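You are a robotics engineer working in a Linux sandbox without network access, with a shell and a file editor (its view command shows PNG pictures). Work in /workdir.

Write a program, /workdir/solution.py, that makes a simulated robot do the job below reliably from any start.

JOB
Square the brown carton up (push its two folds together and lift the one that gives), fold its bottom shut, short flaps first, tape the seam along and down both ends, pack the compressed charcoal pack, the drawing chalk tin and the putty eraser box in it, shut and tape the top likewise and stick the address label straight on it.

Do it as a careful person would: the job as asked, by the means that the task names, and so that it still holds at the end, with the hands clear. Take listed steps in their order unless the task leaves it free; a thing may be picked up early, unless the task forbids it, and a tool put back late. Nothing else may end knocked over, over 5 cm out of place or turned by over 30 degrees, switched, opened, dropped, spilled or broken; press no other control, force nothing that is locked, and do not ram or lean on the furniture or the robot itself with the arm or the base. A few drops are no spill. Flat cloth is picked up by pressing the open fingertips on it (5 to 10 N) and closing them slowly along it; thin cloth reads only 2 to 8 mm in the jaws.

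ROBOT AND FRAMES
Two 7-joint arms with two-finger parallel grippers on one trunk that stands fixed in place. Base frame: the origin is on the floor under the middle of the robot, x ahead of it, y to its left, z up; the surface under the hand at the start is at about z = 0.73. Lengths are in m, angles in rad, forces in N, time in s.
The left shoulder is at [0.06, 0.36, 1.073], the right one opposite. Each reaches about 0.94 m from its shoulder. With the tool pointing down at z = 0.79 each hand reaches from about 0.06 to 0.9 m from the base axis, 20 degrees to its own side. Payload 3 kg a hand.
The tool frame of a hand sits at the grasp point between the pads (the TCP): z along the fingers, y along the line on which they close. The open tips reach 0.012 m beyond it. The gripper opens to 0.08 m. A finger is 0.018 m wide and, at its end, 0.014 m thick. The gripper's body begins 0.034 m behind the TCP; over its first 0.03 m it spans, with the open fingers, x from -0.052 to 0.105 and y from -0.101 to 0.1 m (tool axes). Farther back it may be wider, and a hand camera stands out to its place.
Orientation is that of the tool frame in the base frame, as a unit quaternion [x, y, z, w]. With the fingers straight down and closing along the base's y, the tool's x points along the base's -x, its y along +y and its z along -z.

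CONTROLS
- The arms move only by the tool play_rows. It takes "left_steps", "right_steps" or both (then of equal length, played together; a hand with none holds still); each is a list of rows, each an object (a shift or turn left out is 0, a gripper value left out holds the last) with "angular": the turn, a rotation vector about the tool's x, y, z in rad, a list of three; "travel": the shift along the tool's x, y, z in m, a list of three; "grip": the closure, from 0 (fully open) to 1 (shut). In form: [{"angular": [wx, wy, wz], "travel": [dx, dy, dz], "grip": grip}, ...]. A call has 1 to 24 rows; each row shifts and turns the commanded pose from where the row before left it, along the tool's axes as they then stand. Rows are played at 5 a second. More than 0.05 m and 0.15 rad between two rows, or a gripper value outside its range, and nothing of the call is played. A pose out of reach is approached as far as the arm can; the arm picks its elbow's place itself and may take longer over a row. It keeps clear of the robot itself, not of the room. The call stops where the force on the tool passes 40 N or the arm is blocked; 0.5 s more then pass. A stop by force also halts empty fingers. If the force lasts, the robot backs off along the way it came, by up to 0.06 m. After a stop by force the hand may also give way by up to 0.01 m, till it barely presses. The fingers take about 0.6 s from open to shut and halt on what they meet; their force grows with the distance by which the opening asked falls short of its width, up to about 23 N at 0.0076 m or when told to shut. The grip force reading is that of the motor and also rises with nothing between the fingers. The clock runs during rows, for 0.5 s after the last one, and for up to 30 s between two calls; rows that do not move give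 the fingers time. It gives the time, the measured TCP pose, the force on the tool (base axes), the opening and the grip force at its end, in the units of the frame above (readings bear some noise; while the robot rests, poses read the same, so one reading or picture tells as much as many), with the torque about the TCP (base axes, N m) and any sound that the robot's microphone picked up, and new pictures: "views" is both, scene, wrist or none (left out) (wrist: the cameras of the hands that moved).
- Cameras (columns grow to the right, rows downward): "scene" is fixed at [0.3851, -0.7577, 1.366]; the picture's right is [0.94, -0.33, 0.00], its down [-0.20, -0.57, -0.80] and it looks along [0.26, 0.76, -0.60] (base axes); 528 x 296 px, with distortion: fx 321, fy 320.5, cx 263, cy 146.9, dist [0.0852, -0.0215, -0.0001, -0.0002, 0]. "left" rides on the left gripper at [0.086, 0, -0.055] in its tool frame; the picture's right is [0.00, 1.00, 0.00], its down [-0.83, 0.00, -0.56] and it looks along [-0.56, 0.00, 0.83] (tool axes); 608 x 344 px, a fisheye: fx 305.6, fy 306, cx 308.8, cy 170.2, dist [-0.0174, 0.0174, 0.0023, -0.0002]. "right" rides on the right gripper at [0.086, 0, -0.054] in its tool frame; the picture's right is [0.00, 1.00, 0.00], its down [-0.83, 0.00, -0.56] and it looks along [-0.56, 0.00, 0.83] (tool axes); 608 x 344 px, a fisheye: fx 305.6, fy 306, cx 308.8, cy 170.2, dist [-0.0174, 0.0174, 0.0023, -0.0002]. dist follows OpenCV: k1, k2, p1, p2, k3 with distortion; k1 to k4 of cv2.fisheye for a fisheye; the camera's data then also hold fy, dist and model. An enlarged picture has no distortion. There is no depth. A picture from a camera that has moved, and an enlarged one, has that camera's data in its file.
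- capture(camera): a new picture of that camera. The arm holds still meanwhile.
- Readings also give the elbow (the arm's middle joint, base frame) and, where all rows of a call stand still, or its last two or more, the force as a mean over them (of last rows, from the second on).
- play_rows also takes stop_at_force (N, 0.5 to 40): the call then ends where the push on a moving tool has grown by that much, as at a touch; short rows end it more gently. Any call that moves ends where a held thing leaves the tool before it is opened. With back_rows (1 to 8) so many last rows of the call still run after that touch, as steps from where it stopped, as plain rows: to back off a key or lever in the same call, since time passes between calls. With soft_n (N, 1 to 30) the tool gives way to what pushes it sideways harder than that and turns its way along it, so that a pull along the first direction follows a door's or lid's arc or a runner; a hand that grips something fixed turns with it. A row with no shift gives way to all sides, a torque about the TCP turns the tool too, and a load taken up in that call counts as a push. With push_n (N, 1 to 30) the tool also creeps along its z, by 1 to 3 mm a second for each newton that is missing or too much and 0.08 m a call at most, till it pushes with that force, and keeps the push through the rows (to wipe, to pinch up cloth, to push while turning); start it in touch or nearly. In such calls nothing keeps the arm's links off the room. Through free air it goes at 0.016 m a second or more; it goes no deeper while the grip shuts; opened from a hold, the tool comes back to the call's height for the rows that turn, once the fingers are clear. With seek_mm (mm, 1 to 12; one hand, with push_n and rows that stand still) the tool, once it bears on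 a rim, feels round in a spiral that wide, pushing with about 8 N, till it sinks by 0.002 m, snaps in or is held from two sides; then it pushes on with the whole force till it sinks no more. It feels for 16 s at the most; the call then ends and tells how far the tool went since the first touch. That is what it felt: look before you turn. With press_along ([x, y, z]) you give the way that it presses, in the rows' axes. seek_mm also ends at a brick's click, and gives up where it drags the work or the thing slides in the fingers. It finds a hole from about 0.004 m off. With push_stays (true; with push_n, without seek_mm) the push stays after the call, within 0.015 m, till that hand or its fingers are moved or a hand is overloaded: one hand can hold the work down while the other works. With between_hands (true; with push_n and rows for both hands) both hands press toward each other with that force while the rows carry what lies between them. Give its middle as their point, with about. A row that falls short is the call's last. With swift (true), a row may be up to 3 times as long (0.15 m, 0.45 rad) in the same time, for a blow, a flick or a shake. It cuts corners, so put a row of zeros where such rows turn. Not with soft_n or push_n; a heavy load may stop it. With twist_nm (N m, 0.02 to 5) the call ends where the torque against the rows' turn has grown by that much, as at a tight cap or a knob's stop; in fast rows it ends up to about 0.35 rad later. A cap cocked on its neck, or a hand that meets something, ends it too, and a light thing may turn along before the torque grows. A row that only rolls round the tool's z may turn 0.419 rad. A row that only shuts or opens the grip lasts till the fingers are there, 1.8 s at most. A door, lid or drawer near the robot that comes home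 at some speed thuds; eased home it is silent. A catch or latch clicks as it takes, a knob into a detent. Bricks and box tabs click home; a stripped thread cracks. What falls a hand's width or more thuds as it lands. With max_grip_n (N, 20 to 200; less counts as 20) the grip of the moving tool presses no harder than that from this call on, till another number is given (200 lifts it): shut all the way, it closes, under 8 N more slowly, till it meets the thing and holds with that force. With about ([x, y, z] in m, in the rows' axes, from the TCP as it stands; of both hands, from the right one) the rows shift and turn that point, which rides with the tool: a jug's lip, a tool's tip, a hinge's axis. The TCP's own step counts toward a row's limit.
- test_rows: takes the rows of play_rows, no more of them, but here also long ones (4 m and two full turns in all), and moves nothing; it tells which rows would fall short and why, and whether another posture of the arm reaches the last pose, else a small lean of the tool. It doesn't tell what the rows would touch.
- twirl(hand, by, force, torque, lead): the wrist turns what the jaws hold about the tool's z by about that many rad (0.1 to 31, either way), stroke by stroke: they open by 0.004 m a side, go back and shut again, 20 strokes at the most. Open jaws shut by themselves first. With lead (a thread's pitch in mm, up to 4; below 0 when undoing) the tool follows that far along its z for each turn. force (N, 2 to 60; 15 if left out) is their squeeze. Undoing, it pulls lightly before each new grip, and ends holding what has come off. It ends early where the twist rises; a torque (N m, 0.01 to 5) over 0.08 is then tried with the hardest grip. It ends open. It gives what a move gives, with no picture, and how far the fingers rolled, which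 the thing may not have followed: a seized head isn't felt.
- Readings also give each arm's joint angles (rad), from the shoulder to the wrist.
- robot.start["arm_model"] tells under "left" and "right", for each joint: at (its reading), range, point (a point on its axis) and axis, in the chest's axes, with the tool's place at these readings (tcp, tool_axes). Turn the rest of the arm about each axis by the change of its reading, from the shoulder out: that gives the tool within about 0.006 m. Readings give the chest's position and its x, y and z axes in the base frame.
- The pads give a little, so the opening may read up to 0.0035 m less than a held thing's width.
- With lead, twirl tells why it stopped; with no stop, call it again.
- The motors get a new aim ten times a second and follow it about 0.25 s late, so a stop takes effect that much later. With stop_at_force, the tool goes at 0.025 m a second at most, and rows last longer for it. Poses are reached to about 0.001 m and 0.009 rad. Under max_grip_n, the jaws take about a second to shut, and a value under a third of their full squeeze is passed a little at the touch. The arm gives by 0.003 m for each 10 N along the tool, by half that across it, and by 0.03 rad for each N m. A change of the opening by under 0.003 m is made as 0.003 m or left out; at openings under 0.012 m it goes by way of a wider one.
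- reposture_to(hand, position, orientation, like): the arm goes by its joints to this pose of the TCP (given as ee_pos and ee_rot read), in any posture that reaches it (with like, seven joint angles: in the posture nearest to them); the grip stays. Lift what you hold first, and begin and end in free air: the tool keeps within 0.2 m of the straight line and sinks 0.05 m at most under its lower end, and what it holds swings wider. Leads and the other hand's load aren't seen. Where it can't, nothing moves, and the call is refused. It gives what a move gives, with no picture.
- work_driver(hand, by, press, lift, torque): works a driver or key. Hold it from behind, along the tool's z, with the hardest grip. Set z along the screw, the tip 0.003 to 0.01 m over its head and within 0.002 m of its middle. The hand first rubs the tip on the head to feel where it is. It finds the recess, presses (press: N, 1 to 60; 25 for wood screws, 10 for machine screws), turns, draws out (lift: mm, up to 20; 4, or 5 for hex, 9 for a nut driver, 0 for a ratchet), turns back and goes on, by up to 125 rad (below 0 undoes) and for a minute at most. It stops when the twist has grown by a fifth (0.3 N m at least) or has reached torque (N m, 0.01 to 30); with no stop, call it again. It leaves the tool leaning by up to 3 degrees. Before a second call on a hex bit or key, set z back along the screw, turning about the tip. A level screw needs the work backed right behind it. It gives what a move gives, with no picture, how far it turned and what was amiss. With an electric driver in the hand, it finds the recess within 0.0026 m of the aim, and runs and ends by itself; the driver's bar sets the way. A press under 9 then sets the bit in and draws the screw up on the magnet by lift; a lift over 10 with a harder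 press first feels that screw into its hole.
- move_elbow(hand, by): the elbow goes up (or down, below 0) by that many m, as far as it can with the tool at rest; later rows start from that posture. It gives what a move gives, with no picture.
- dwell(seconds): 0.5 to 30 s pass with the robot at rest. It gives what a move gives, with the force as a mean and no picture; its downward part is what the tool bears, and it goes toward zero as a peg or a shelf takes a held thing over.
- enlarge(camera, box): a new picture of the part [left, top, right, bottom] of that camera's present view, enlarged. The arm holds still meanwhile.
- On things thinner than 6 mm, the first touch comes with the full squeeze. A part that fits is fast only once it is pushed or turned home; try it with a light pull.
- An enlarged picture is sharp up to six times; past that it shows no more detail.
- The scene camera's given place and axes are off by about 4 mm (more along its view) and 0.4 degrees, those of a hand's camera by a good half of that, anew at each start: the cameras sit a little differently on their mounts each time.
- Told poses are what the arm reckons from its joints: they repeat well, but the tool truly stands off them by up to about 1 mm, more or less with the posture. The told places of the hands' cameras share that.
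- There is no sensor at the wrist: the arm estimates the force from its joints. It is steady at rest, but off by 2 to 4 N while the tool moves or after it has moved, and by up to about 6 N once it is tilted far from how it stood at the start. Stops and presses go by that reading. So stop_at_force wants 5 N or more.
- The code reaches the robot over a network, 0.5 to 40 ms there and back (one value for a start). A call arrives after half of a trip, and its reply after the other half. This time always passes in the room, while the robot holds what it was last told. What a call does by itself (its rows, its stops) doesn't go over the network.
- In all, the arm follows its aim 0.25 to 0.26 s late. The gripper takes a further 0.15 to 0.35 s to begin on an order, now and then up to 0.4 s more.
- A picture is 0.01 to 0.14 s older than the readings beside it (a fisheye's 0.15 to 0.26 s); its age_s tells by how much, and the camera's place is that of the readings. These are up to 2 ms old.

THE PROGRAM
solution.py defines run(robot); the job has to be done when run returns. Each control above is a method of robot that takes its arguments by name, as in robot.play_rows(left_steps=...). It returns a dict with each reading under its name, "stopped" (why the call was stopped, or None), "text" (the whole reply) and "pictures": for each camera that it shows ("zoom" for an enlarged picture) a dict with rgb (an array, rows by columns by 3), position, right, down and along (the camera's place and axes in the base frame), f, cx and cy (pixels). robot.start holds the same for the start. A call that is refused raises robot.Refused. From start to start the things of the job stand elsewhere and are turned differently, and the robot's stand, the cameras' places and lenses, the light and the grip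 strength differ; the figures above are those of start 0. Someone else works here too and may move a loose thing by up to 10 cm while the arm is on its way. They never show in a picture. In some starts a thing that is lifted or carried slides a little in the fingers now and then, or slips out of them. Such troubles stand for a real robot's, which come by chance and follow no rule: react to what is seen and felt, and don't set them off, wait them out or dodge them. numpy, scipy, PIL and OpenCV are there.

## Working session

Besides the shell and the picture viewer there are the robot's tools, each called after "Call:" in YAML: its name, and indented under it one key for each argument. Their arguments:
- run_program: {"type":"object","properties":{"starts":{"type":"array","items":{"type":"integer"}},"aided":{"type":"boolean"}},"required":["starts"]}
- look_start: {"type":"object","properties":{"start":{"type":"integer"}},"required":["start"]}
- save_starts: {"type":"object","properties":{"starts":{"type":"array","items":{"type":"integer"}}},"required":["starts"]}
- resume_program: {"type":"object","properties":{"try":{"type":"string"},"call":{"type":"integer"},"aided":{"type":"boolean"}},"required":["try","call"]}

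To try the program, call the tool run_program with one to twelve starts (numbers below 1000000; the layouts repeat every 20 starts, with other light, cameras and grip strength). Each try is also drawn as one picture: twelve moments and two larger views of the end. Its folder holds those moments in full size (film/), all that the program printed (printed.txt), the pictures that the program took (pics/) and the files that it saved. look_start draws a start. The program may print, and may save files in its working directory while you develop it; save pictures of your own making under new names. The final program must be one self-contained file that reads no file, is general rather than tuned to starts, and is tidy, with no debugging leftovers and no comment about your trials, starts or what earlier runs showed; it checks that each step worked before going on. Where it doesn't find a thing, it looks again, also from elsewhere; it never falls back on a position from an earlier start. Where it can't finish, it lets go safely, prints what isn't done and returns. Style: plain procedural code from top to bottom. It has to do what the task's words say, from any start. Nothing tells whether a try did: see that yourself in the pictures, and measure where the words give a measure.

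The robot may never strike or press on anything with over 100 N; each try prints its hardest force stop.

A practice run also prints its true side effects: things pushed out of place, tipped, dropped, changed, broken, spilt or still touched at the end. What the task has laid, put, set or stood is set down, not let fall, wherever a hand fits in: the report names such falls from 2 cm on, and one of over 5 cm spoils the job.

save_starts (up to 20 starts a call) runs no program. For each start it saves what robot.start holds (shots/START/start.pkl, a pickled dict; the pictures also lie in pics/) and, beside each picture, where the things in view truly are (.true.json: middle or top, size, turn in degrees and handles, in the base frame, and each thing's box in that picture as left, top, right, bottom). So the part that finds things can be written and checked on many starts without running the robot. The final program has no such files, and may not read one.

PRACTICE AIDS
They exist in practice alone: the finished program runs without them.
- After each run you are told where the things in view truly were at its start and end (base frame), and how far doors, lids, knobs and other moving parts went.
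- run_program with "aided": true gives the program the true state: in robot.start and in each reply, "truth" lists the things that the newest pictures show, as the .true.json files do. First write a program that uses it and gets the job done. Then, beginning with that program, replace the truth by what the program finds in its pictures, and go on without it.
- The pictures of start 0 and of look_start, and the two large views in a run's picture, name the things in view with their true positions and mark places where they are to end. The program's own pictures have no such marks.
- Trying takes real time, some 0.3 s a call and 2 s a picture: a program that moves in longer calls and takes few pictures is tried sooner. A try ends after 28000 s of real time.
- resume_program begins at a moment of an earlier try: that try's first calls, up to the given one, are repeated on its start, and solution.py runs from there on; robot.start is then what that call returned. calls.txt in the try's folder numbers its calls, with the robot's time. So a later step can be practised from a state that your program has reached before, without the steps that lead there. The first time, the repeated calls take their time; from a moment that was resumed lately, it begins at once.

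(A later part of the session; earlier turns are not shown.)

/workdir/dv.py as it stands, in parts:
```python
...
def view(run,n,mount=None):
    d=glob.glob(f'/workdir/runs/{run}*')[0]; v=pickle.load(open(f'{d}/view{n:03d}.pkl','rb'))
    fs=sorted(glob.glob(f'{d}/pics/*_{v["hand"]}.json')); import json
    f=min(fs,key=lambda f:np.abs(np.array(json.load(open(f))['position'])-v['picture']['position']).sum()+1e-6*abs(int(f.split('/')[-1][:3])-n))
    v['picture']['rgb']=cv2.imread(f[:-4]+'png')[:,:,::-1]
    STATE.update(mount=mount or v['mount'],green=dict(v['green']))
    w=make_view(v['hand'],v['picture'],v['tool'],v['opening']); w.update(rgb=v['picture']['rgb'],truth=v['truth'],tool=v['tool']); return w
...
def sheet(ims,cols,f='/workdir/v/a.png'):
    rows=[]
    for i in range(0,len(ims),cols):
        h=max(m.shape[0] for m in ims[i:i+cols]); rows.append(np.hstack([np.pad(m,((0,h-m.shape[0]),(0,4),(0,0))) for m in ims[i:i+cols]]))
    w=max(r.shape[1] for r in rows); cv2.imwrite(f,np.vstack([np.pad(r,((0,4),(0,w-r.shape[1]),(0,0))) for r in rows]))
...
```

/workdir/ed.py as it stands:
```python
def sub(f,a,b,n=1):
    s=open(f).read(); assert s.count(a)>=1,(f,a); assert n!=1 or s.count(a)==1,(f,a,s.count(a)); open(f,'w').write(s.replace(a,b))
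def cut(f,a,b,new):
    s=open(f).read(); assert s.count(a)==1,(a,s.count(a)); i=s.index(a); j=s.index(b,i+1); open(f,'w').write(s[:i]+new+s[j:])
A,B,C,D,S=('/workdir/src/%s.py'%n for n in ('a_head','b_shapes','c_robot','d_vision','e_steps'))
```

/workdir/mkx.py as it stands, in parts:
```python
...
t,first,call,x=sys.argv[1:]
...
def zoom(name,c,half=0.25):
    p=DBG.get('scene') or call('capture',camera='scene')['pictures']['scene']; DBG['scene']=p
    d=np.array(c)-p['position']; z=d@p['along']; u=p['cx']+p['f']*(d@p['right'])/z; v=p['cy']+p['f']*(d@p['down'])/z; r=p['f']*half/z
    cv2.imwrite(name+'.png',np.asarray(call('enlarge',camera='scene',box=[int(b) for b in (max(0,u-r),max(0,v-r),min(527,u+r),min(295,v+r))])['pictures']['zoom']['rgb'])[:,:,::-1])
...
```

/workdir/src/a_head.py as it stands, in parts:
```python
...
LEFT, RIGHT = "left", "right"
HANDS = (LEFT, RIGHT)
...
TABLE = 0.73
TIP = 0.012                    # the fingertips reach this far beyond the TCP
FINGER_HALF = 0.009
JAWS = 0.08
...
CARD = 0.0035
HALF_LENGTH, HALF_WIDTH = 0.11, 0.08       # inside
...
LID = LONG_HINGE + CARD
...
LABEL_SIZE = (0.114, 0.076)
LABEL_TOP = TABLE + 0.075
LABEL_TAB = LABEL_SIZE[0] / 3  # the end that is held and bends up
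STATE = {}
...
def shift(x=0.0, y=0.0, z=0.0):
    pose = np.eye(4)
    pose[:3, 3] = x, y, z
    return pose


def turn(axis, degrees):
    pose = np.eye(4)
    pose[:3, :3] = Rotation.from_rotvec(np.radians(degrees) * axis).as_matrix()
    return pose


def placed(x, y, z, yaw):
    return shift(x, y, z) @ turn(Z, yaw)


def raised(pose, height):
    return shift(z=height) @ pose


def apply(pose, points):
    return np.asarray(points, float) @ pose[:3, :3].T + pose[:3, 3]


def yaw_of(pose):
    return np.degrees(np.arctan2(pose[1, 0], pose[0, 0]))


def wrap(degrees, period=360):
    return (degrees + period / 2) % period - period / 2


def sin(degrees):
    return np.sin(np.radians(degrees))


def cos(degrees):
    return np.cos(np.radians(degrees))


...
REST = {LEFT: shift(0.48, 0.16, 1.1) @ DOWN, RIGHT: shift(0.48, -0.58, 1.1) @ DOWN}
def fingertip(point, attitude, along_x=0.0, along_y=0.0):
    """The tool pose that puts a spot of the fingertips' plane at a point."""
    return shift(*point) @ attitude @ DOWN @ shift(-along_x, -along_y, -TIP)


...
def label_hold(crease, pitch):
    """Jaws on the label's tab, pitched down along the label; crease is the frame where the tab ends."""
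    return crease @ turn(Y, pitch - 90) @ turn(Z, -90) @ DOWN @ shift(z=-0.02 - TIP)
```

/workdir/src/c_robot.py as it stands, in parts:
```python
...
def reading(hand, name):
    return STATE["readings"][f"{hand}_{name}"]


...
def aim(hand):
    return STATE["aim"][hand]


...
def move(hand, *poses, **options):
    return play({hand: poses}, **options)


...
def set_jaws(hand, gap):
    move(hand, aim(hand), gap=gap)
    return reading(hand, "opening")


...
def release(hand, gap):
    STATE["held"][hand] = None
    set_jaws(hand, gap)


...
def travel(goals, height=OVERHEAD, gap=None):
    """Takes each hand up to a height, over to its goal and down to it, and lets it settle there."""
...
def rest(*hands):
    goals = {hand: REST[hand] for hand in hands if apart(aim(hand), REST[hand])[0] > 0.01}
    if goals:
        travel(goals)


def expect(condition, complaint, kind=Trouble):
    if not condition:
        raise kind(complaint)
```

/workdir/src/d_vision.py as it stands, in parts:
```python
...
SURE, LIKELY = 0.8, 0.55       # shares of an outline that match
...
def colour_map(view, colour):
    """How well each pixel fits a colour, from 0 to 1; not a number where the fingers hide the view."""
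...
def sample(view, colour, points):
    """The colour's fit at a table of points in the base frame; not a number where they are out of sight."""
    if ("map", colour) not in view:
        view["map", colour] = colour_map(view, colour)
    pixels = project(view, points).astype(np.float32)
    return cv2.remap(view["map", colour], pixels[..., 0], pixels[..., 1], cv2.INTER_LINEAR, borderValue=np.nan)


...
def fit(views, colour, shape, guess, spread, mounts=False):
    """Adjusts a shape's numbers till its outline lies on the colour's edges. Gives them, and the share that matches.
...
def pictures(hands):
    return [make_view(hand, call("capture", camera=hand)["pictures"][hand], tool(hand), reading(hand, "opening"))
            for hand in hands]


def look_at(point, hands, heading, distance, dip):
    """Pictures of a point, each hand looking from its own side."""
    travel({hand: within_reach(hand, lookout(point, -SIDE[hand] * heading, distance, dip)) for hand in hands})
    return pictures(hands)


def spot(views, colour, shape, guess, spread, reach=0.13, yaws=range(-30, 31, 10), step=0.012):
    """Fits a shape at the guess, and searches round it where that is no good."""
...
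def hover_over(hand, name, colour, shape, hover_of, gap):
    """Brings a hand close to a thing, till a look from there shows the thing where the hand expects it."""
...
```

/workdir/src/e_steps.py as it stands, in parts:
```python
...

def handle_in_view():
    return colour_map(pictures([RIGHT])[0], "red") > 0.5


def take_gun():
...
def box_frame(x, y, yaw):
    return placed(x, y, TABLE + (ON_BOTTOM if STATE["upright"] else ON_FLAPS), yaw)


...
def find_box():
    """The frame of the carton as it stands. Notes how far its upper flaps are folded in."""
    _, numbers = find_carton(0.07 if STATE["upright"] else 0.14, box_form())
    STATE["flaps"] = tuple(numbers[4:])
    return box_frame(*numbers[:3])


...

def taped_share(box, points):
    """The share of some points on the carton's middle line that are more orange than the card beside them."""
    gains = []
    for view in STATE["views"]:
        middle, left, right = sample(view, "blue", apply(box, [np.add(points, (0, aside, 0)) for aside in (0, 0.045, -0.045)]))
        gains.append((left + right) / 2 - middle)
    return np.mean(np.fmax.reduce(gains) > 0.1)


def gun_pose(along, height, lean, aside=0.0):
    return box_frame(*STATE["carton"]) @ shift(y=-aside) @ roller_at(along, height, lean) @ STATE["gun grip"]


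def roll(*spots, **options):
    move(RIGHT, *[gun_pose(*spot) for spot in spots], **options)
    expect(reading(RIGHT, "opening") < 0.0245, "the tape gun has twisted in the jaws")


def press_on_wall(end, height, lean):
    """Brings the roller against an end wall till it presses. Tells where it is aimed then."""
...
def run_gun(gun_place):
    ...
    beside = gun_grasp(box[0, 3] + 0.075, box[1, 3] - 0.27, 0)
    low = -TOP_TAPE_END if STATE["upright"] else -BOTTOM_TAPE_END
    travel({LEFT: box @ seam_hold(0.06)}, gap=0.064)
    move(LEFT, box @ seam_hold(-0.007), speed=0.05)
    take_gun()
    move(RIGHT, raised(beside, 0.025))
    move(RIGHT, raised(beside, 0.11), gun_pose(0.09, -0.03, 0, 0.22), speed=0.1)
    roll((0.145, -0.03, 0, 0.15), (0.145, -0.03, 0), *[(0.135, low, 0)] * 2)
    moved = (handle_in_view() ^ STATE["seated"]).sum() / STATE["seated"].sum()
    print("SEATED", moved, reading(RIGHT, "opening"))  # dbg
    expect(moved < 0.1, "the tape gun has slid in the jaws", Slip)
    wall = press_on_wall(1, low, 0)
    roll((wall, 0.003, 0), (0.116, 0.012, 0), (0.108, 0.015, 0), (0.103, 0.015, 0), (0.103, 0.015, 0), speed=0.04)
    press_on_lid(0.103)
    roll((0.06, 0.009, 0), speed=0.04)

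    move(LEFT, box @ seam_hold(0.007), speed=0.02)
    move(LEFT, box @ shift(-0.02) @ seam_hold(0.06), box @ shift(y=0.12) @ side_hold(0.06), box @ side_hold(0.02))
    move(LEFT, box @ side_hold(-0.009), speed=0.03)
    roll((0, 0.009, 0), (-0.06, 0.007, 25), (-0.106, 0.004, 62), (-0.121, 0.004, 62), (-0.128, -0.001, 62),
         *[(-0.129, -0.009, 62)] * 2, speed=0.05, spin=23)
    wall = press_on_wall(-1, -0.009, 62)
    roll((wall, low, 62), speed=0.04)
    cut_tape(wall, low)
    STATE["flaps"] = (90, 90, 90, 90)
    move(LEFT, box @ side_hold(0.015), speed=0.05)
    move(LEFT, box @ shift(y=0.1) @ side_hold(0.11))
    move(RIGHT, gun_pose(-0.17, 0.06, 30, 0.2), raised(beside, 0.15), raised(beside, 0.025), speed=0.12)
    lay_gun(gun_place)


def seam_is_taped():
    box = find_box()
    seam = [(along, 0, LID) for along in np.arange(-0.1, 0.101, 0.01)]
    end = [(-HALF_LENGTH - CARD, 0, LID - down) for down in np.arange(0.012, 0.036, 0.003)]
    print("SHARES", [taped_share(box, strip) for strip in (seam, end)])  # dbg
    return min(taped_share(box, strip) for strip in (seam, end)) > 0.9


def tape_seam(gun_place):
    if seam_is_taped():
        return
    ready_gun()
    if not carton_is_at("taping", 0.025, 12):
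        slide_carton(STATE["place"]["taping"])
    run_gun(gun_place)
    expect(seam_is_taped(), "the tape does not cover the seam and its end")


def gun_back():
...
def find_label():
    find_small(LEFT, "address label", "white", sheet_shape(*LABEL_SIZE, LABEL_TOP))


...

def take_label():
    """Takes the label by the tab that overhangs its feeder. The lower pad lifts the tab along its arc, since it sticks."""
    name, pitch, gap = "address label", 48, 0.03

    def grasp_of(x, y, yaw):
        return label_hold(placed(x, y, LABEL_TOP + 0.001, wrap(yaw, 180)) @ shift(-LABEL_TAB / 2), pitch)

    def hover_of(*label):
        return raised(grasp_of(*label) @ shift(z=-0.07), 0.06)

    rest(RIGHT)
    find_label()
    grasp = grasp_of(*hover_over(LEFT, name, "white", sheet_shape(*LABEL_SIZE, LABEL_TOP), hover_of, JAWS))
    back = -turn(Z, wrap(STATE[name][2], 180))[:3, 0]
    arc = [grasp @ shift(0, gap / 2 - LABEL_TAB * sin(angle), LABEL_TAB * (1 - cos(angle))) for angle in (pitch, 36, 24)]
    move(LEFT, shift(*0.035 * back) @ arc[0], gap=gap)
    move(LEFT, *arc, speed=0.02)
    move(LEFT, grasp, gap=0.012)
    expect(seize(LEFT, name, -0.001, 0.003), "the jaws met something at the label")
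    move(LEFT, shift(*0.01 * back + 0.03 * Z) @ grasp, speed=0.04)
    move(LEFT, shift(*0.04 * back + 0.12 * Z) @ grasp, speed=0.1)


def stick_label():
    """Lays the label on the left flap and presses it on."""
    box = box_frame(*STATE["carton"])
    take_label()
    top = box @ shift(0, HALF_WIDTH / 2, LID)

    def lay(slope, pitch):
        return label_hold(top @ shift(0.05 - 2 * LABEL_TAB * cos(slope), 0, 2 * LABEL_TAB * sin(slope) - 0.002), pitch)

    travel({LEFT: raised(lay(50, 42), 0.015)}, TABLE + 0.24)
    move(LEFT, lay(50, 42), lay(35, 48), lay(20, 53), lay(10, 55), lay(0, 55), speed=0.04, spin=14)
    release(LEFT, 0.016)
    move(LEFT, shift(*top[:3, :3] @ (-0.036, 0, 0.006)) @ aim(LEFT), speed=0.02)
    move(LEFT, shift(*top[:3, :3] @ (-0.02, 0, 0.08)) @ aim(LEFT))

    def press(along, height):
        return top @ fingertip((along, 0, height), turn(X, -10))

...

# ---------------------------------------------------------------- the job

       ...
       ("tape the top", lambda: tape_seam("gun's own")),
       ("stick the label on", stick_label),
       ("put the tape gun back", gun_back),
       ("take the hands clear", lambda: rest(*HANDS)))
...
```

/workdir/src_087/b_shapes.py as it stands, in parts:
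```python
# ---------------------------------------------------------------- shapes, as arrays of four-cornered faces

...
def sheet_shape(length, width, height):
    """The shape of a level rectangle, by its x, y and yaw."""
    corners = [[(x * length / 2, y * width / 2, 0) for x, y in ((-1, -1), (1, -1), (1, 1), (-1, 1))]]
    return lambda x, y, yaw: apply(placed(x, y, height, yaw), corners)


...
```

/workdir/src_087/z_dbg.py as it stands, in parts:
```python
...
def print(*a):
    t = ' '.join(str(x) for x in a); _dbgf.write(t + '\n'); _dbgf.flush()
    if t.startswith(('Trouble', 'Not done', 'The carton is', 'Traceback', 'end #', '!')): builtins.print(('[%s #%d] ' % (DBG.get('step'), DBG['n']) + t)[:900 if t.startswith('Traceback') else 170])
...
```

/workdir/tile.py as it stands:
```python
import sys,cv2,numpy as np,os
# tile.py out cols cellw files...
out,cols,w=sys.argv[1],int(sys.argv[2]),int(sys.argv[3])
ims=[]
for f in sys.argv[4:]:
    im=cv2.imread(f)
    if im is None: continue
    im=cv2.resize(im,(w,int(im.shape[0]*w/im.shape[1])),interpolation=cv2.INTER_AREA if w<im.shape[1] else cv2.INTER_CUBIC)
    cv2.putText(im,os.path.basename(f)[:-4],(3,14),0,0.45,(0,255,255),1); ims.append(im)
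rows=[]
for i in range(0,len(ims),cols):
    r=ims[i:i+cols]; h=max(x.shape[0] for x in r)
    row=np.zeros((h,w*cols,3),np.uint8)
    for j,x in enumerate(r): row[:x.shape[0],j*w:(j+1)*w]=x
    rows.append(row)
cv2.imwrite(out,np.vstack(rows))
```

View /workdir/v/a.png

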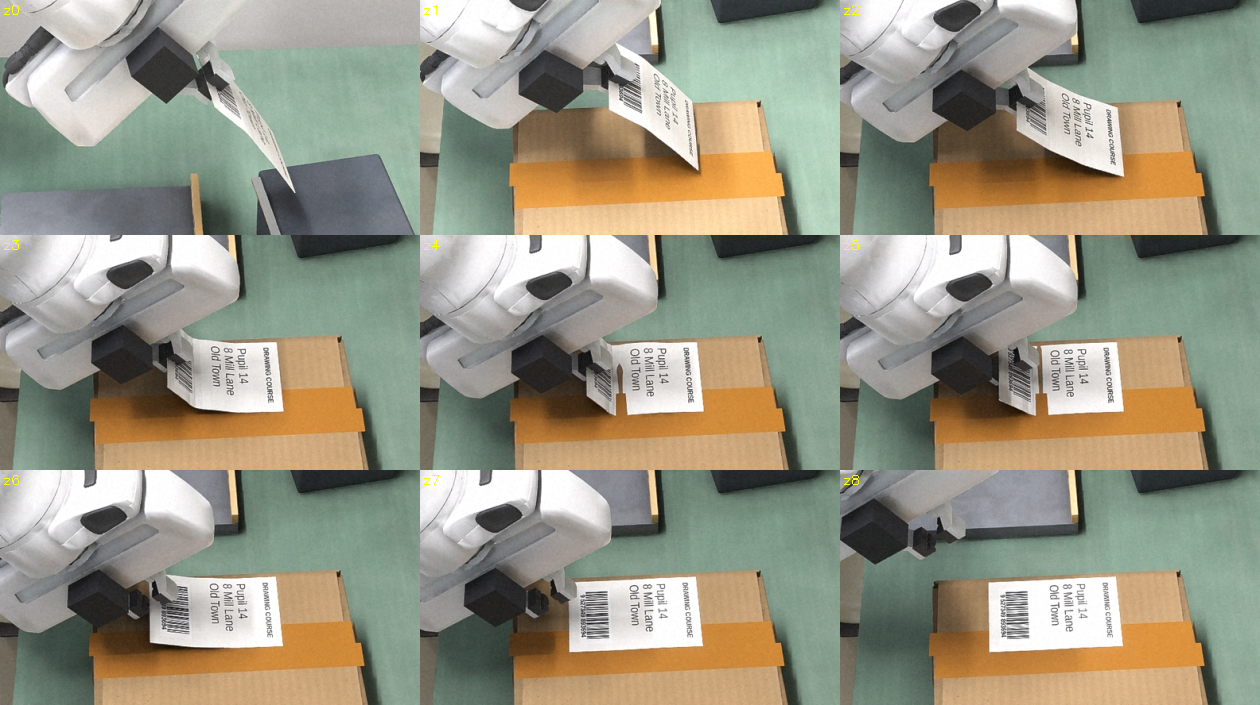

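```bash
cd /workdir && cat > x.py <<'E'
def experiment():
    box = box_frame(*STATE["carton"])
    top = box @ shift(0, HALF_WIDTH / 2, LID)
    c=top[:3,3]+(-0.01,0,0.03)
    zoom('z4',c,0.1)
    release(LEFT, 0.016); zoom('z5',c,0.1)
    for i in range(3):
        move(LEFT, shift(*top[:3, :3] @ (-0.012, 0, 0.002)) @ aim(LEFT), speed=0.02); zoom('z%d'%(6+i),c,0.1)
    move(LEFT, shift(*top[:3, :3] @ (-0.02, 0, 0.08)) @ aim(LEFT)); zoom('z9',c,0.1)
E
python3 mkx.py 099_start1030 16 405 x.py
```

```text
(no output)
```

Call:
resume_program:
  try: "099_start1030"
  call: 405

```text
start 1030: the program ran to its end; ended at 758 s after 12 calls; force stops 0; side effects: none; picture: runs/101_start1030/film.png
truly, at the start (base frame, m): brown carton middle [0.593, -0.133, 0.732], turned -82.0 degrees; compressed charcoal pack middle [0.599, 0.142, 0.76], turned -89.0 degrees; brown carton inside top [0.554, -0.138, 0.813], turned -82.0 degrees; drawing chalk tin middle [0.509, 0.156, 0.759], turned -89.0 degrees; putty eraser box middle [0.52, 0.041, 0.765], turned 1.0 degrees; address label middle [0.727, 0.119, 0.805], turned -81.0 degrees; order board middle [0.554, 0.112, 0.746], turned -89.0 degrees; label feeder middle [0.753, 0.124, 0.767], turned -81.0 degrees; brown carton back bottom flap middle [0.529, -0.303, 0.741], turned to 0.0 degrees (shut 90.0, open 0.0); brown carton front bottom flap middle [0.508, -0.145, 0.732], turned to 0.0 degrees (shut 90.0, open 0.0); brown carton left bottom flap middle [0.507, -0.114, 0.738], turned to 0.0 degrees (shut 90.0, open 0.0); brown carton right bottom flap middle [0.537, -0.332, 0.735], turned to -0.0 degrees (shut 90.0, open 0.0); brown carton back wall middle [0.614, -0.292, 0.741], turned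 to 178.0 degrees (shut 90.0, open 0.0); brown carton left wall middle [0.589, -0.103, 0.738], turned to 2.0 degrees (shut 90.0, open 0.0); brown carton right wall middle [0.619, -0.322, 0.735], turned to 2.0 degrees (shut 90.0, open 0.0); brown carton back top flap middle [0.7, -0.28, 0.741], turned to 0.0 degrees (shut 90.0, open 0.0)
truly, at the end (base frame, m): brown carton middle [0.627, -0.291, 0.777], turned -180.0 degrees; address label middle [0.616, -0.169, 0.825], turned -89.0 degrees; brown carton right top flap middle [0.553, -0.209, 0.819], turned to 90.2 degrees (shut 90.0, open 0.0); brown carton back top flap middle [0.621, -0.168, 0.823], turned to 90.3 degrees (shut 90.0, open 0.0); brown carton right wall middle [0.512, -0.21, 0.777], turned to 87.9 degrees (shut 90.0, open 0.0); brown carton front top flap middle [0.627, -0.251, 0.823], turned to 90.3 degrees (shut 90.0, open 0.0); brown carton back wall middle [0.62, -0.128, 0.777], turned to 92.1 degrees (shut 90.0, open 0.0); brown carton left top flap middle [0.695, -0.21, 0.819], turned to 90.1 degrees (shut 90.0, open 0.0); brown carton left wall middle [0.736, -0.209, 0.777], turned to 87.9 degrees (shut 90.0, open 0.0); order board middle [0.554, 0.112, 0.746], turned -89.0 degrees; red tape gun middle [0.63, -0.569, 0.759], turned 7.0 degrees; label feeder middle [0.753, 0.123, 0.767], turned -81.0 degrees
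truly, parts that move: brown carton back bottom flap turns from 90 (shut) to 0 (open) degrees: 0 at the start, 0 to 0 on the way, 0 at the end; brown carton front bottom flap turns from 90 (shut) to 0 (open) degrees: 0 at the start, 0 to 0 on the way, 0 at the end; brown carton left bottom flap turns from 90 (shut) to 0 (open) degrees: 0 at the start, 0 to 0 on the way, 0 at the end; brown carton right bottom flap turns from 90 (shut) to 0 (open) degrees: -0 at the start, -0 to -0 on the way, -0 at the end; brown carton back wall turns from 90 (shut) to 0 (open) degrees: 178 at the start, 92.1 to 178 on the way, 92.1 at the end; brown carton left wall turns from 90 (shut) to 0 (open) degrees: 2 at the start, 2 to 87.9 on the way, 87.9 at the end; brown carton right wall turns from 90 (shut) to 0 (open) degrees: 2 at the start, 2 to 87.9 on the way, 87.9 at the end; brown carton back top flap turns from 90 (shut) to 0 (open) degrees: 0 at the start, 0 to 90.3 on the way, 90.3 at the end
   #407 zoom:1633 3.44 times; it has an f, cx and cy of its own
   #409 zoom:1633 3.44 times; it has an f, cx and cy of its own
   #411 zoom:1633 3.44 times; it has an f, cx and cy of its own
   #413 zoom:1633 3.44 times; it has an f, cx and cy of its own
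   #415 zoom:1633 3.44 times; it has an f, cx and cy of its own
   #417 zoom:1633 3.44 times; it has an f, cx and cy of its own
end #417 t758 cpu 1
```

```bash
cd /workdir && python3 tile.py v/a.png 3 420 runs/101_start1030/z?.png
```

```text
(no output)
```

View /workdir/v/a.png

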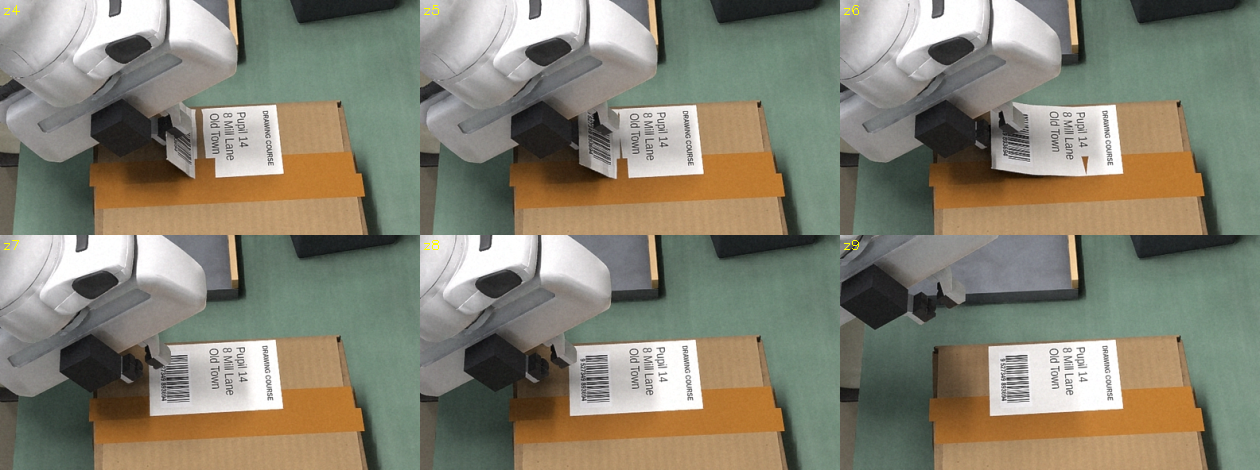

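```bash
cd /workdir && cat dv.py | head -40; grep -n "handle_in_view" runs/099_start66/log.txt | cut -c1-80
```

```text
import glob,pickle,sys,time
for f in ('a_head','b_shapes','c_robot','d_vision'): exec(open(f'/workdir/src/{f}.py').read())
np.set_printoptions(precision=4,suppress=True,linewidth=170)
def view(run,n,mount=None):
    d=glob.glob(f'/workdir/runs/{run}*')[0]; v=pickle.load(open(f'{d}/view{n:03d}.pkl','rb'))
    fs=sorted(glob.glob(f'{d}/pics/*_{v["hand"]}.json')); import json
    f=min(fs,key=lambda f:np.abs(np.array(json.load(open(f))['position'])-v['picture']['position']).sum()+1e-6*abs(int(f.split('/')[-1][:3])-n))
    v['picture']['rgb']=cv2.imread(f[:-4]+'png')[:,:,::-1]
    STATE.update(mount=mount or v['mount'],green=dict(v['green']))
    w=make_view(v['hand'],v['picture'],v['tool'],v['opening']); w.update(rgb=v['picture']['rgb'],truth=v['truth'],tool=v['tool']); return w
def overlay(v,faces,z=1,crop=False,colour=None):
    im=np.ascontiguousarray(v['rgb'][:,:,::-1]) if colour is None else np.dstack([(np.nan_to_num(colour_map(v,colour),nan=0.4)*255).astype(np.uint8)]*3)
    im=cv2.resize(im,None,fx=z,fy=z,interpolation=cv2.INTER_CUBIC)
    e,s,o=outline(faces,v); P=(project(v,on_edges(faces,e,s))+0.5)*z-0.5
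    for u in P: cv2.circle(im,tuple(int(round(a)) for a in u),1,(255,255,0),-1)
    if crop: a=np.maximum(P.min(0)-25,0).astype(int); b=(P.max(0)+25).astype(int); im=im[a[1]:b[1],a[0]:b[0]]
    return im
def sheet(ims,cols,f='/workdir/v/a.png'):
    rows=[]
    for i in range(0,len(ims),cols):
        h=max(m.shape[0] for m in ims[i:i+cols]); rows.append(np.hstack([np.pad(m,((0,h-m.shape[0]),(0,4),(0,0))) for m in ims[i:i+cols]]))
    w=max(r.shape[1] for r in rows); cv2.imwrite(f,np.vstack([np.pad(r,((0,4),(0,w-r.shape[1]),(0,0))) for r in rows]))
def load(s):
    import json,cam
    T={}
    for f in sorted(glob.glob(f'/workdir/shots/{s}/pics/*.true.json')):
        t=json.load(open(f)); t=t['things'] if isinstance(t,dict) else t
        T.update({a['name']:a for a in t})
    st=cam.load(f'/workdir/shots/{s}/start.pkl'); STATE.update(mount={h:np.eye(4) for h in HANDS},green={}); V={}
    for h in HANDS:
        P=shift(*st[h+'_ee_pos']); P[:3,:3]=Rotation.from_quat(st[h+'_ee_rot']).as_matrix()
        V[h]=make_view(h,st['pictures'][h],P,st[h+'_opening']); V[h]['rgb']=st['pictures'][h]['rgb']
    return T,V
FULL={'charcoal pack':'compressed charcoal pack','chalk tin':'drawing chalk tin','eraser box':'putty eraser box'}
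def rect(v,P):
    u=project(v,P).astype(np.float32); return cv2.remap(np.ascontiguousarray(v['rgb'][:,:,::-1]),u[...,0],u[...,1],cv2.INTER_CUBIC)
def wall(v,box,end):
    ys,zs=np.meshgrid(np.arange(0.06,-0.06,-0.0005),np.arange(0.005,-0.1,-0.0005))
    im=rect(v,apply(box,np.stack([0*ys+end*(HALF_LENGTH+CARD),ys,LID+zs],-1))); im=np.clip(im*(150/im.mean()),0,255).astype(np.uint8)
    for k in range(0,10): cv2.line(im,(0,10+20*k),(8,10+20*k),(255,255,255),1)
20:20 t0 capt pictures:688<handle_in_view:841 |  | lw=2 | taken
141:141 t0 capt pictures:688<handle_in_view:841 |  | bbf=89 fbf=89 lbf=90 lw=90 
146:146 t0 capt pictures:688<handle_in_view:841 |  | bbf=90 fbf=89 lbf=90 lw=90 
172:172 t0 capt pictures:688<handle_in_view:841 |  | bbf=90 fbf=90 lbf=90 lw=89 
177:177 t0 capt pictures:688<handle_in_view:841 |  | bbf=90 fbf=90 lbf=90 lw=89 
384:384 t0 capt pictures:688<handle_in_view:841 |  | bbf=90 btf=90 fbf=90 ftf=89
389:389 t0 capt pictures:688<handle_in_view:841 |  | bbf=90 btf=90 fbf=90 ftf=90
415:415 t0 capt pictures:688<handle_in_view:841 |  | bbf=90 btf=90 fbf=90 ftf=90
420:420 t0 capt pictures:688<handle_in_view:841 |  | bbf=90 btf=90 fbf=90 ftf=90
444:444 t0 capt pictures:688<handle_in_view:841 |  | bbf=90 btf=90 fbf=90 ftf=90
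449:449 t0 capt pictures:688<handle_in_view:841 |  | bbf=90 btf=90 fbf=90 ftf=90
```

```bash
cd /workdir && cat > t26.py <<'E'
exec(open('dv.py').read())
ims=[]
for run,a,b in (('099_start66',141,146),('099_start66',384,389),('099_start66',444,449)):
    va,vb=view(run,a),view(run,b); ma,mb=(colour_map(v,'red')>0.5 for v in (va,vb))
    x=np.dstack([ma*255,(ma&mb)*255,mb*255]).astype(np.uint8)
    print((ma^mb).sum()/ma.sum())
    ims+=[cv2.resize(np.ascontiguousarray(i),None,fx=.7,fy=.7) for i in (va['rgb'][:,:,::-1],vb['rgb'][:,:,::-1],x)]
sheet(ims,3)
E
python3 t26.py
```

```text
0.1630358220970014
0.12022108453681771
0.052364185110663986
```

View /workdir/v/a.png

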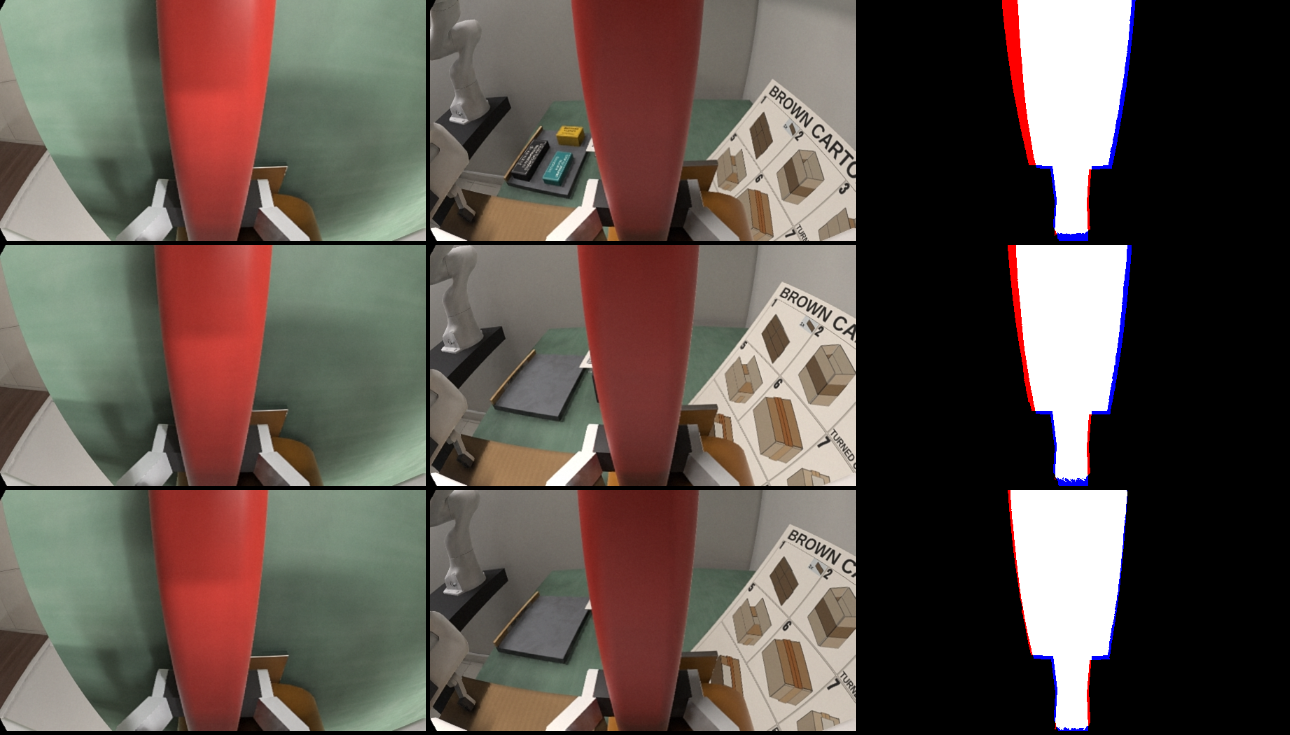

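```bash
cd /workdir && cat > t26.py <<'E'
exec(open('dv.py').read())
import os
ims=[];rows=[]
for d in sorted(glob.glob('runs/08[0-9]*')+glob.glob('runs/09[0-9]*')):
    if not os.path.exists(d+'/log.txt'): continue
    ns=[int(l.split()[0]) for l in open(d+'/log.txt') if 'handle_in_view' in l]
    for a,b in zip(ns,ns[1:]):
        if b-a>6: continue
        try: va,vb=view(d[5:],a),view(d[5:],b)
        except Exception as e: continue
        ma,mb=(colour_map(v,'red')>0.5 for v in (va,vb))
        x=(ma^mb).sum()/ma.sum(); w=np.abs(ma.sum(1)-mb.sum(1)).sum()/ma.sum(); t=mb[:220].sum()/ma[:220].sum()-1
        rows.append((x,w,t,d[5:],a))
        if x>0.17 and len(ims)<18 and '097' not in d and '098' not in d:
            xx=np.dstack([ma*255,(ma&mb)*255,mb*255]).astype(np.uint8)
            ims+=[cv2.resize(np.ascontiguousarray(i),None,fx=.5,fy=.5) for i in (va['rgb'][:,:,::-1],vb['rgb'][:,:,::-1],xx)]
for r in sorted(rows): 
    if r[0]>0.035: print('%.3f %.3f %+.3f %s %d'%r)
print(len(rows), max(r[1] for r in rows if r[0]<=0.035))
sheet(ims,3)
E
python3 t26.py
```

```text
0.035 0.017 -0.000 084_start30 346
0.038 0.029 +0.019 083_start11 257
0.039 0.016 -0.001 084_start30 146
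0.040 0.023 -0.014 099_start1030 357
0.041 0.023 -0.015 091_start52 348
0.042 0.024 -0.002 099_start75 245
0.042 0.024 +0.006 099_start75 555
0.045 0.031 -0.019 091_start52 149
0.046 0.024 -0.013 095_start52 348
0.048 0.021 -0.004 087_start39 140
0.051 0.022 -0.015 099_start1030 140
0.051 0.022 -0.012 087_start23 139
0.051 0.013 -0.002 099_start1015 360
0.051 0.028 +0.002 099_start75 136
0.052 0.022 +0.004 099_start66 444
0.053 0.014 -0.002 084_start28 323
0.054 0.025 +0.001 099_start75 190
0.055 0.033 -0.014 087_start27 367
0.056 0.026 -0.011 087_start32 360
0.057 0.022 +0.007 099_start66 172
0.057 0.030 -0.010 084_start27 130
0.057 0.027 +0.003 084_start24 125
0.057 0.016 -0.004 084_start28 128
0.059 0.038 -0.001 087_start22 335
0.059 0.015 -0.008 099_start1015 140
0.060 0.036 -0.015 087_start27 141
0.061 0.039 +0.010 087_start39 407
0.061 0.013 -0.006 087_start26 374
0.061 0.029 -0.013 084_start31 132
0.062 0.030 -0.013 084_start31 328
0.063 0.023 -0.012 087_start23 356
0.065 0.027 -0.015 087_start31 339
0.067 0.021 -0.007 087_start32 141
0.068 0.028 -0.013 099_start1008 137
0.068 0.059 +0.003 084_start25 126
0.070 0.035 -0.017 087_start31 140
0.072 0.021 -0.012 087_start26 140
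0.072 0.061 +0.061 087_start22 137
0.075 0.024 -0.006 087_start37 141
0.078 0.027 -0.012 099_start1008 353
0.080 0.020 +0.004 099_start36 137
0.084 0.015 +0.001 087_start37 360
0.094 0.028 +0.007 099_start75 300
0.096 0.015 +0.003 099_start36 356
0.101 0.098 +0.092 087_start26 344
0.106 0.101 +0.098 084_start22 151
0.108 0.024 +0.002 099_start75 526
0.120 0.032 +0.017 099_start66 384
0.128 0.083 +0.079 099_start66 415
0.163 0.080 +0.074 099_start66 141
0.235 0.235 -0.248 084_start22 123
0.331 0.331 -0.329 084_start22 177
0.366 0.366 -0.368 087_start39 355
54 0.022639286315435114
```

View /workdir/v/a.png

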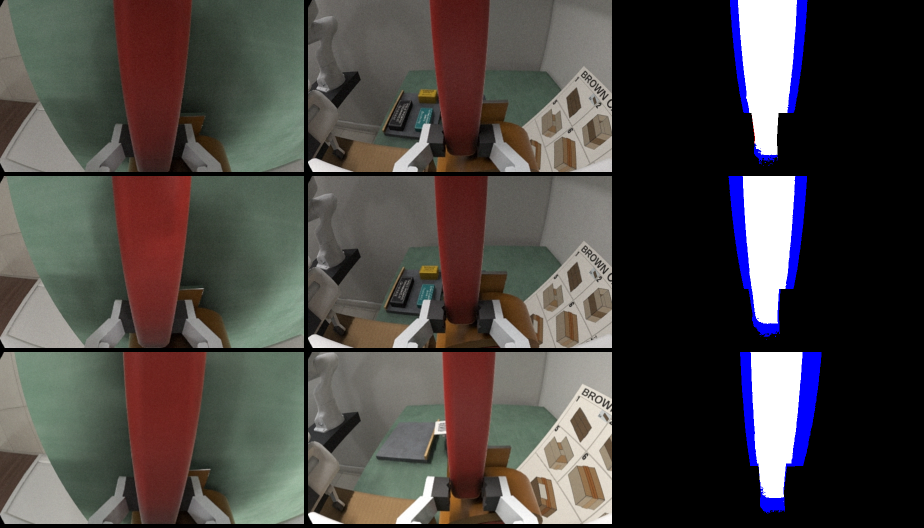

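```bash
cd /workdir && python3 - <<'E'
from ed import *
sub(S,'''def handle_in_view():
    return colour_map(pictures([RIGHT])[0], "red") > 0.5
''','''def handle_in_view():
    """How large the held tape gun's handle looks, which changes where it slides in the jaws."""
    return np.sum(colour_map(pictures([RIGHT])[0], "red") > 0.5)
''')
sub(S,'''    moved = (handle_in_view() ^ STATE["seated"]).sum() / STATE["seated"].sum()
    print("SEATED", moved, reading(RIGHT, "opening"))  # dbg
    expect(moved < 0.1, "the tape gun has slid in the jaws", Slip)
''','''    expect(abs(handle_in_view() - STATE["seated"]) < 0.12 * STATE["seated"], "the tape gun has slid in the jaws", Slip)
''')
sub(S,'''(-0.121, 0.004, 62), (-0.128, -0.001, 62),
         *[(-0.129, -0.009, 62)] * 2, speed=0.05, spin=23)
    wall = press_on_wall(-1, -0.009, 62)
    roll((wall, low, 62), speed=0.04)
''','''(-0.121, 0.004, 62), (-0.128, -0.001, 68),
         *[(-0.129, -0.009, 74)] * 2, speed=0.05, spin=23)
    wall = press_on_wall(-1, -0.009, 74)
    roll((wall, low, 74), speed=0.04)
''')
cut(S,"def taped_share(","def gun_pose(",'''def looks_taped(views, box, points):
    """Tells whether some points on the carton's middle line are more orange than the card beside them."""
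    gains = []
    for view in views:
        middle, left, right = sample(view, "blue", apply(box, [np.add(points, (0, aside, 0)) for aside in (0, 0.045, -0.045)]))
        gains.append((left + right) / 2 - middle)
    print("GAINS", np.round(np.fmax.reduce(gains), 2)[::2])  # dbg
    return np.mean(np.fmax.reduce(gains) > 0.1) > 0.9


''')
cut(S,"def seam_is_taped(","def tape_seam(",'''def seam_is_taped():
    box = find_box()
    seam = [(along, 0, LID) for along in np.arange(-0.1, 0.101, 0.01)]
    near, far = ([(end * (HALF_LENGTH + CARD), 0, LID - down) for down in np.arange(0.012, 0.036, 0.003)] for end in (-1, 1))
    return (looks_taped(STATE["views"], box, seam) and looks_taped(STATE["views"], box, near)
            and looks_taped(look_at(apply(box, far[-1]), [RIGHT], 110, 0.27, 35), box, far))


''')
sub(S,"the tape does not cover the seam and its end","the tape does not cover the seam and both ends")
sub(A,'''# ---------------------------------------------------------------- shapes''','''def label_pin(height):
    """One finger of the open right hand on the label's far end, leaning away from the left hand."""
    return turn(Z, -90) @ fingertip((0.015, LABEL_TAB, height), turn(Y, 45), -FINGER_HALF, -0.047)


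# ---------------------------------------------------------------- shapes''') if "# ---------------------------------------------------------------- shapes" in open(A).read() else None
E
tail -8 src/a_head.py; head -3 src/b_shapes.py
```

```text
    return shift(along, 0, LID + height) @ turn(Y, -lean) @ upright @ shift(*-ROLLER)


def label_hold(crease, pitch):
    """Jaws on the label's tab, pitched down along the label; crease is the frame where the tab ends."""
    return crease @ turn(Y, pitch - 90) @ turn(Z, -90) @ DOWN @ shift(z=-0.02 - TIP)


# ---------------------------------------------------------------- shapes, as arrays of four-cornered faces

BLOCK_FACES = np.array([[[int(bit) for bit in f"{corner:03b}"] for corner in face] for face in
```

```bash
cd /workdir && python3 - <<'E'
from ed import *
sub(A,'''shift(z=-0.02 - TIP)

''','''shift(z=-0.02 - TIP)


def label_pin(height):
    """One finger of the open right hand on the label's far end, leaning away from the left hand."""
    return turn(Z, -90) @ fingertip((0.015, LABEL_TAB, height), turn(Y, 45), -FINGER_HALF, -0.047)

''')
cut(S,"def take_label(","# ---------------------------------------------------------------- the job",'''def take_label():
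    """Takes the label by the tab that overhangs its feeder. The lower pad lifts the tab along its arc, since it sticks."""
    name, shape, pitch, gap = "address label", sheet_shape(*LABEL_SIZE, LABEL_TOP), 48, 0.03

    def grasp_of(x, y, yaw):
        return label_hold(placed(x, y, LABEL_TOP + 0.001, wrap(yaw, 180)) @ shift(-LABEL_TAB / 2), pitch)

    def hover_of(*label):
        return raised(grasp_of(*label) @ shift(z=-0.07), 0.06)

    rest(RIGHT)
    find_label()
    grasp = grasp_of(*hover_over(LEFT, name, "white", shape, hover_of, JAWS))
    back = -turn(Z, wrap(STATE[name][2], 180))[:3, 0]
    arc = [grasp @ shift(0, gap / 2 - LABEL_TAB * sin(angle), LABEL_TAB * (1 - cos(angle))) for angle in (pitch, 36, 24)]
    move(LEFT, shift(*0.035 * back) @ arc[0], gap=gap)
    move(LEFT, *arc, speed=0.02)
    move(LEFT, grasp, gap=0.012)
    expect(set_jaws(LEFT, 0) < 0.003, "the jaws met something at the label")
    move(LEFT, shift(*0.01 * back + 0.03 * Z) @ grasp, speed=0.04)
    move(LEFT, *[shift(*0.04 * back + 0.12 * Z) @ grasp] * 2, speed=0.1)
    _, match = fit(pictures([LEFT]), "white", shape, STATE[name], (0.03, 0.03, 20))
    expect(match < LIKELY, "the label has stayed on its feeder")


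def label_place():
    return box_frame(*STATE["carton"]) @ shift(0, HALF_WIDTH / 2, LID)


def check_label():
    find_box()
    top = label_place()
    shape = sheet_shape(*LABEL_SIZE, top[2, 3])
    (_, _, yaw), match = spot(STATE["views"], "white", shape, (*top[:2, 3], yaw_of(top)), (0.03, 0.03, 20))
    expect(match > LIKELY and abs(wrap(yaw - yaw_of(top), 180)) < 8, "the label is not straight on the carton")


def lay_label():
    """Lays the label on the left flap. The right hand holds it there while the left one draws its pad off the glue."""
    top = label_place()

    def lay(slope, pitch):
        return label_hold(top @ shift(0.05 - 2 * LABEL_TAB * cos(slope), 0, 2 * LABEL_TAB * sin(slope) - 0.002), pitch)

    def pin(height, aside=0.0):
        return top @ shift(y=-aside) @ label_pin(height)

    travel({RIGHT: pin(0.06, 0.12)}, gap=JAWS)
    travel({LEFT: raised(lay(50, 42), 0.015)}, TABLE + 0.24, 0)
    move(LEFT, lay(50, 42), lay(35, 48), lay(20, 53), lay(10, 55), lay(0, 55), speed=0.04, spin=14)
    move(RIGHT, pin(0.015), speed=0.1)
    move(RIGHT, pin(-0.004), touch=12)
    set_jaws(LEFT, 0.016)
    move(LEFT, shift(*top[:3, :3] @ (-0.036, 0, 0.006)) @ aim(LEFT), speed=0.02)
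    move(LEFT, shift(*top[:3, :3] @ (-0.02, 0, 0.08)) @ aim(LEFT))
    move(RIGHT, pin(0.02), pin(0.06, 0.12), speed=0.1)
    check_label()


def press_label():
    def press(along, height):
        return label_place() @ fingertip((along, 0, height), turn(X, -10))

    travel({LEFT: press(LABEL_TAB, 0.02), RIGHT: REST[RIGHT]}, gap=0)
    for along in (LABEL_TAB, 0, -LABEL_TAB):
        move(LEFT, press(along, 0.015))
        move(LEFT, press(along, -0.005), touch=15)
        call("dwell", seconds=1)
        move(LEFT, press(along, 0.015), speed=0.04)
    check_label()


''')
sub(S,'''       ("stick the label on", stick_label),
''','''       ("take the label", take_label),
       ("lay the label on the carton", lay_label),
       ("press the label on", press_label),
''')
E
cat > x.py <<'E'
_move=move
K=[0]
def move(hand,*p,**o):
    r=_move(hand,*p,**o)
    import sys
    if sys._getframe(1).f_code.co_name=='lay_label':
        zoom('z%d'%K[0],label_place()[:3,3]+(-0.01,0,0.03),0.16); K[0]+=1
    return r
def experiment():
    take_label(); lay_label(); press_label(); gun_back(); rest(*HANDS)
E
python3 mkx.py 099_start1030 16 392 x.py
```

```text
(no output)
```

Call:
resume_program:
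  try: "099_start1030"
  call: 392

```text
start 1030: the program ran to its end; ended at 806 s after 53 calls; force stops 0; side effects: none; picture: runs/102_start1030/film.png
truly, at the start (base frame, m): brown carton middle [0.593, -0.133, 0.732], turned -82.0 degrees; compressed charcoal pack middle [0.599, 0.142, 0.76], turned -89.0 degrees; brown carton inside top [0.554, -0.138, 0.813], turned -82.0 degrees; drawing chalk tin middle [0.509, 0.156, 0.759], turned -89.0 degrees; putty eraser box middle [0.52, 0.041, 0.765], turned 1.0 degrees; address label middle [0.727, 0.119, 0.805], turned -81.0 degrees; order board middle [0.554, 0.112, 0.746], turned -89.0 degrees; label feeder middle [0.753, 0.124, 0.767], turned -81.0 degrees; brown carton back bottom flap middle [0.529, -0.303, 0.741], turned to 0.0 degrees (shut 90.0, open 0.0); brown carton front bottom flap middle [0.508, -0.145, 0.732], turned to 0.0 degrees (shut 90.0, open 0.0); brown carton left bottom flap middle [0.507, -0.114, 0.738], turned to 0.0 degrees (shut 90.0, open 0.0); brown carton right bottom flap middle [0.537, -0.332, 0.735], turned to -0.0 degrees (shut 90.0, open 0.0); brown carton back wall middle [0.614, -0.292, 0.741], turned to 178.0 degrees (shut 90.0, open 0.0); brown carton left wall middle [0.589, -0.103, 0.738], turned to 2.0 degrees (shut 90.0, open 0.0); brown carton right wall middle [0.619, -0.322, 0.735], turned to 2.0 degrees (shut 90.0, open 0.0); brown carton back top flap middle [0.7, -0.28, 0.741], turned to 0.0 degrees (shut 90.0, open 0.0)
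truly, at the end (base frame, m): brown carton middle [0.627, -0.291, 0.777], turned -180.0 degrees; address label middle [0.617, -0.171, 0.825], turned -89.0 degrees; order board middle [0.554, 0.112, 0.746], turned -89.0 degrees; red tape gun middle [0.63, -0.569, 0.759], turned 7.0 degrees; label feeder middle [0.753, 0.124, 0.767], turned -81.0 degrees
truly, parts that move: brown carton back bottom flap turns from 90 (shut) to 0 (open) degrees: 0 at the start, 0 to 90 on the way, 90 at the end; brown carton front bottom flap turns from 90 (shut) to 0 (open) degrees: 0 at the start, 0 to 0 on the way, 0 at the end; brown carton left bottom flap turns from 90 (shut) to 0 (open) degrees: 0 at the start, 0 to 0 on the way, 0 at the end; brown carton right bottom flap turns from 90 (shut) to 0 (open) degrees: -0 at the start, -0 to -0 on the way, -0 at the end; brown carton back wall turns from 90 (shut) to 0 (open) degrees: 178 at the start, 92.1 to 178 on the way, 92.1 at the end; brown carton left wall turns from 90 (shut) to 0 (open) degrees: 2 at the start, 2 to 87.9 on the way, 87.9 at the end; brown carton right wall turns from 90 (shut) to 0 (open) degrees: 2 at the start, 2 to 87.9 on the way, 87.9 at the end; brown carton back top flap turns from 90 (shut) to 0 (open) degrees: 0 at the start, 0 to 90.3 on the way, 90.3 at the end
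  fit 395 white  q1.00 (0.725 0.118 9.1) 
  fit 397 white  q1.00 (0.726 0.119 9.1) 
  fit 404 white  q0.00 (0.726 0.119 9.1) 
   #409 zoom:1658 2.15 times; it has an f, cx and cy of its own
   #411 zoom:1658 2.15 times; it has an f, cx and cy of its own
   #413 zoom:1658 2.15 times; it has an f, cx and cy of its own
   #416 zoom:1658 2.15 times; it has an f, cx and cy of its own
   #418 zoom:1658 2.15 times; it has an f, cx and cy of its own
   #420 zoom:1658 2.15 times; it has an f, cx and cy of its own
  fit 423 brown upri q0.98 (0.622 -0.210 0.3) [92 85 87 90 90] 
  fit 423 white  q1.00 (0.613 -0.171 0.4) 
  fit 439 brown upri q0.98 (0.623 -0.210 0.2) [92 85 87 90 90] 
  fit 439 white  q1.00 (0.614 -0.170 0.4) 
  fit 444 red gun_ q1.00 (0.666 -0.554 7.5) 
end #445 t806 cpu 2
```

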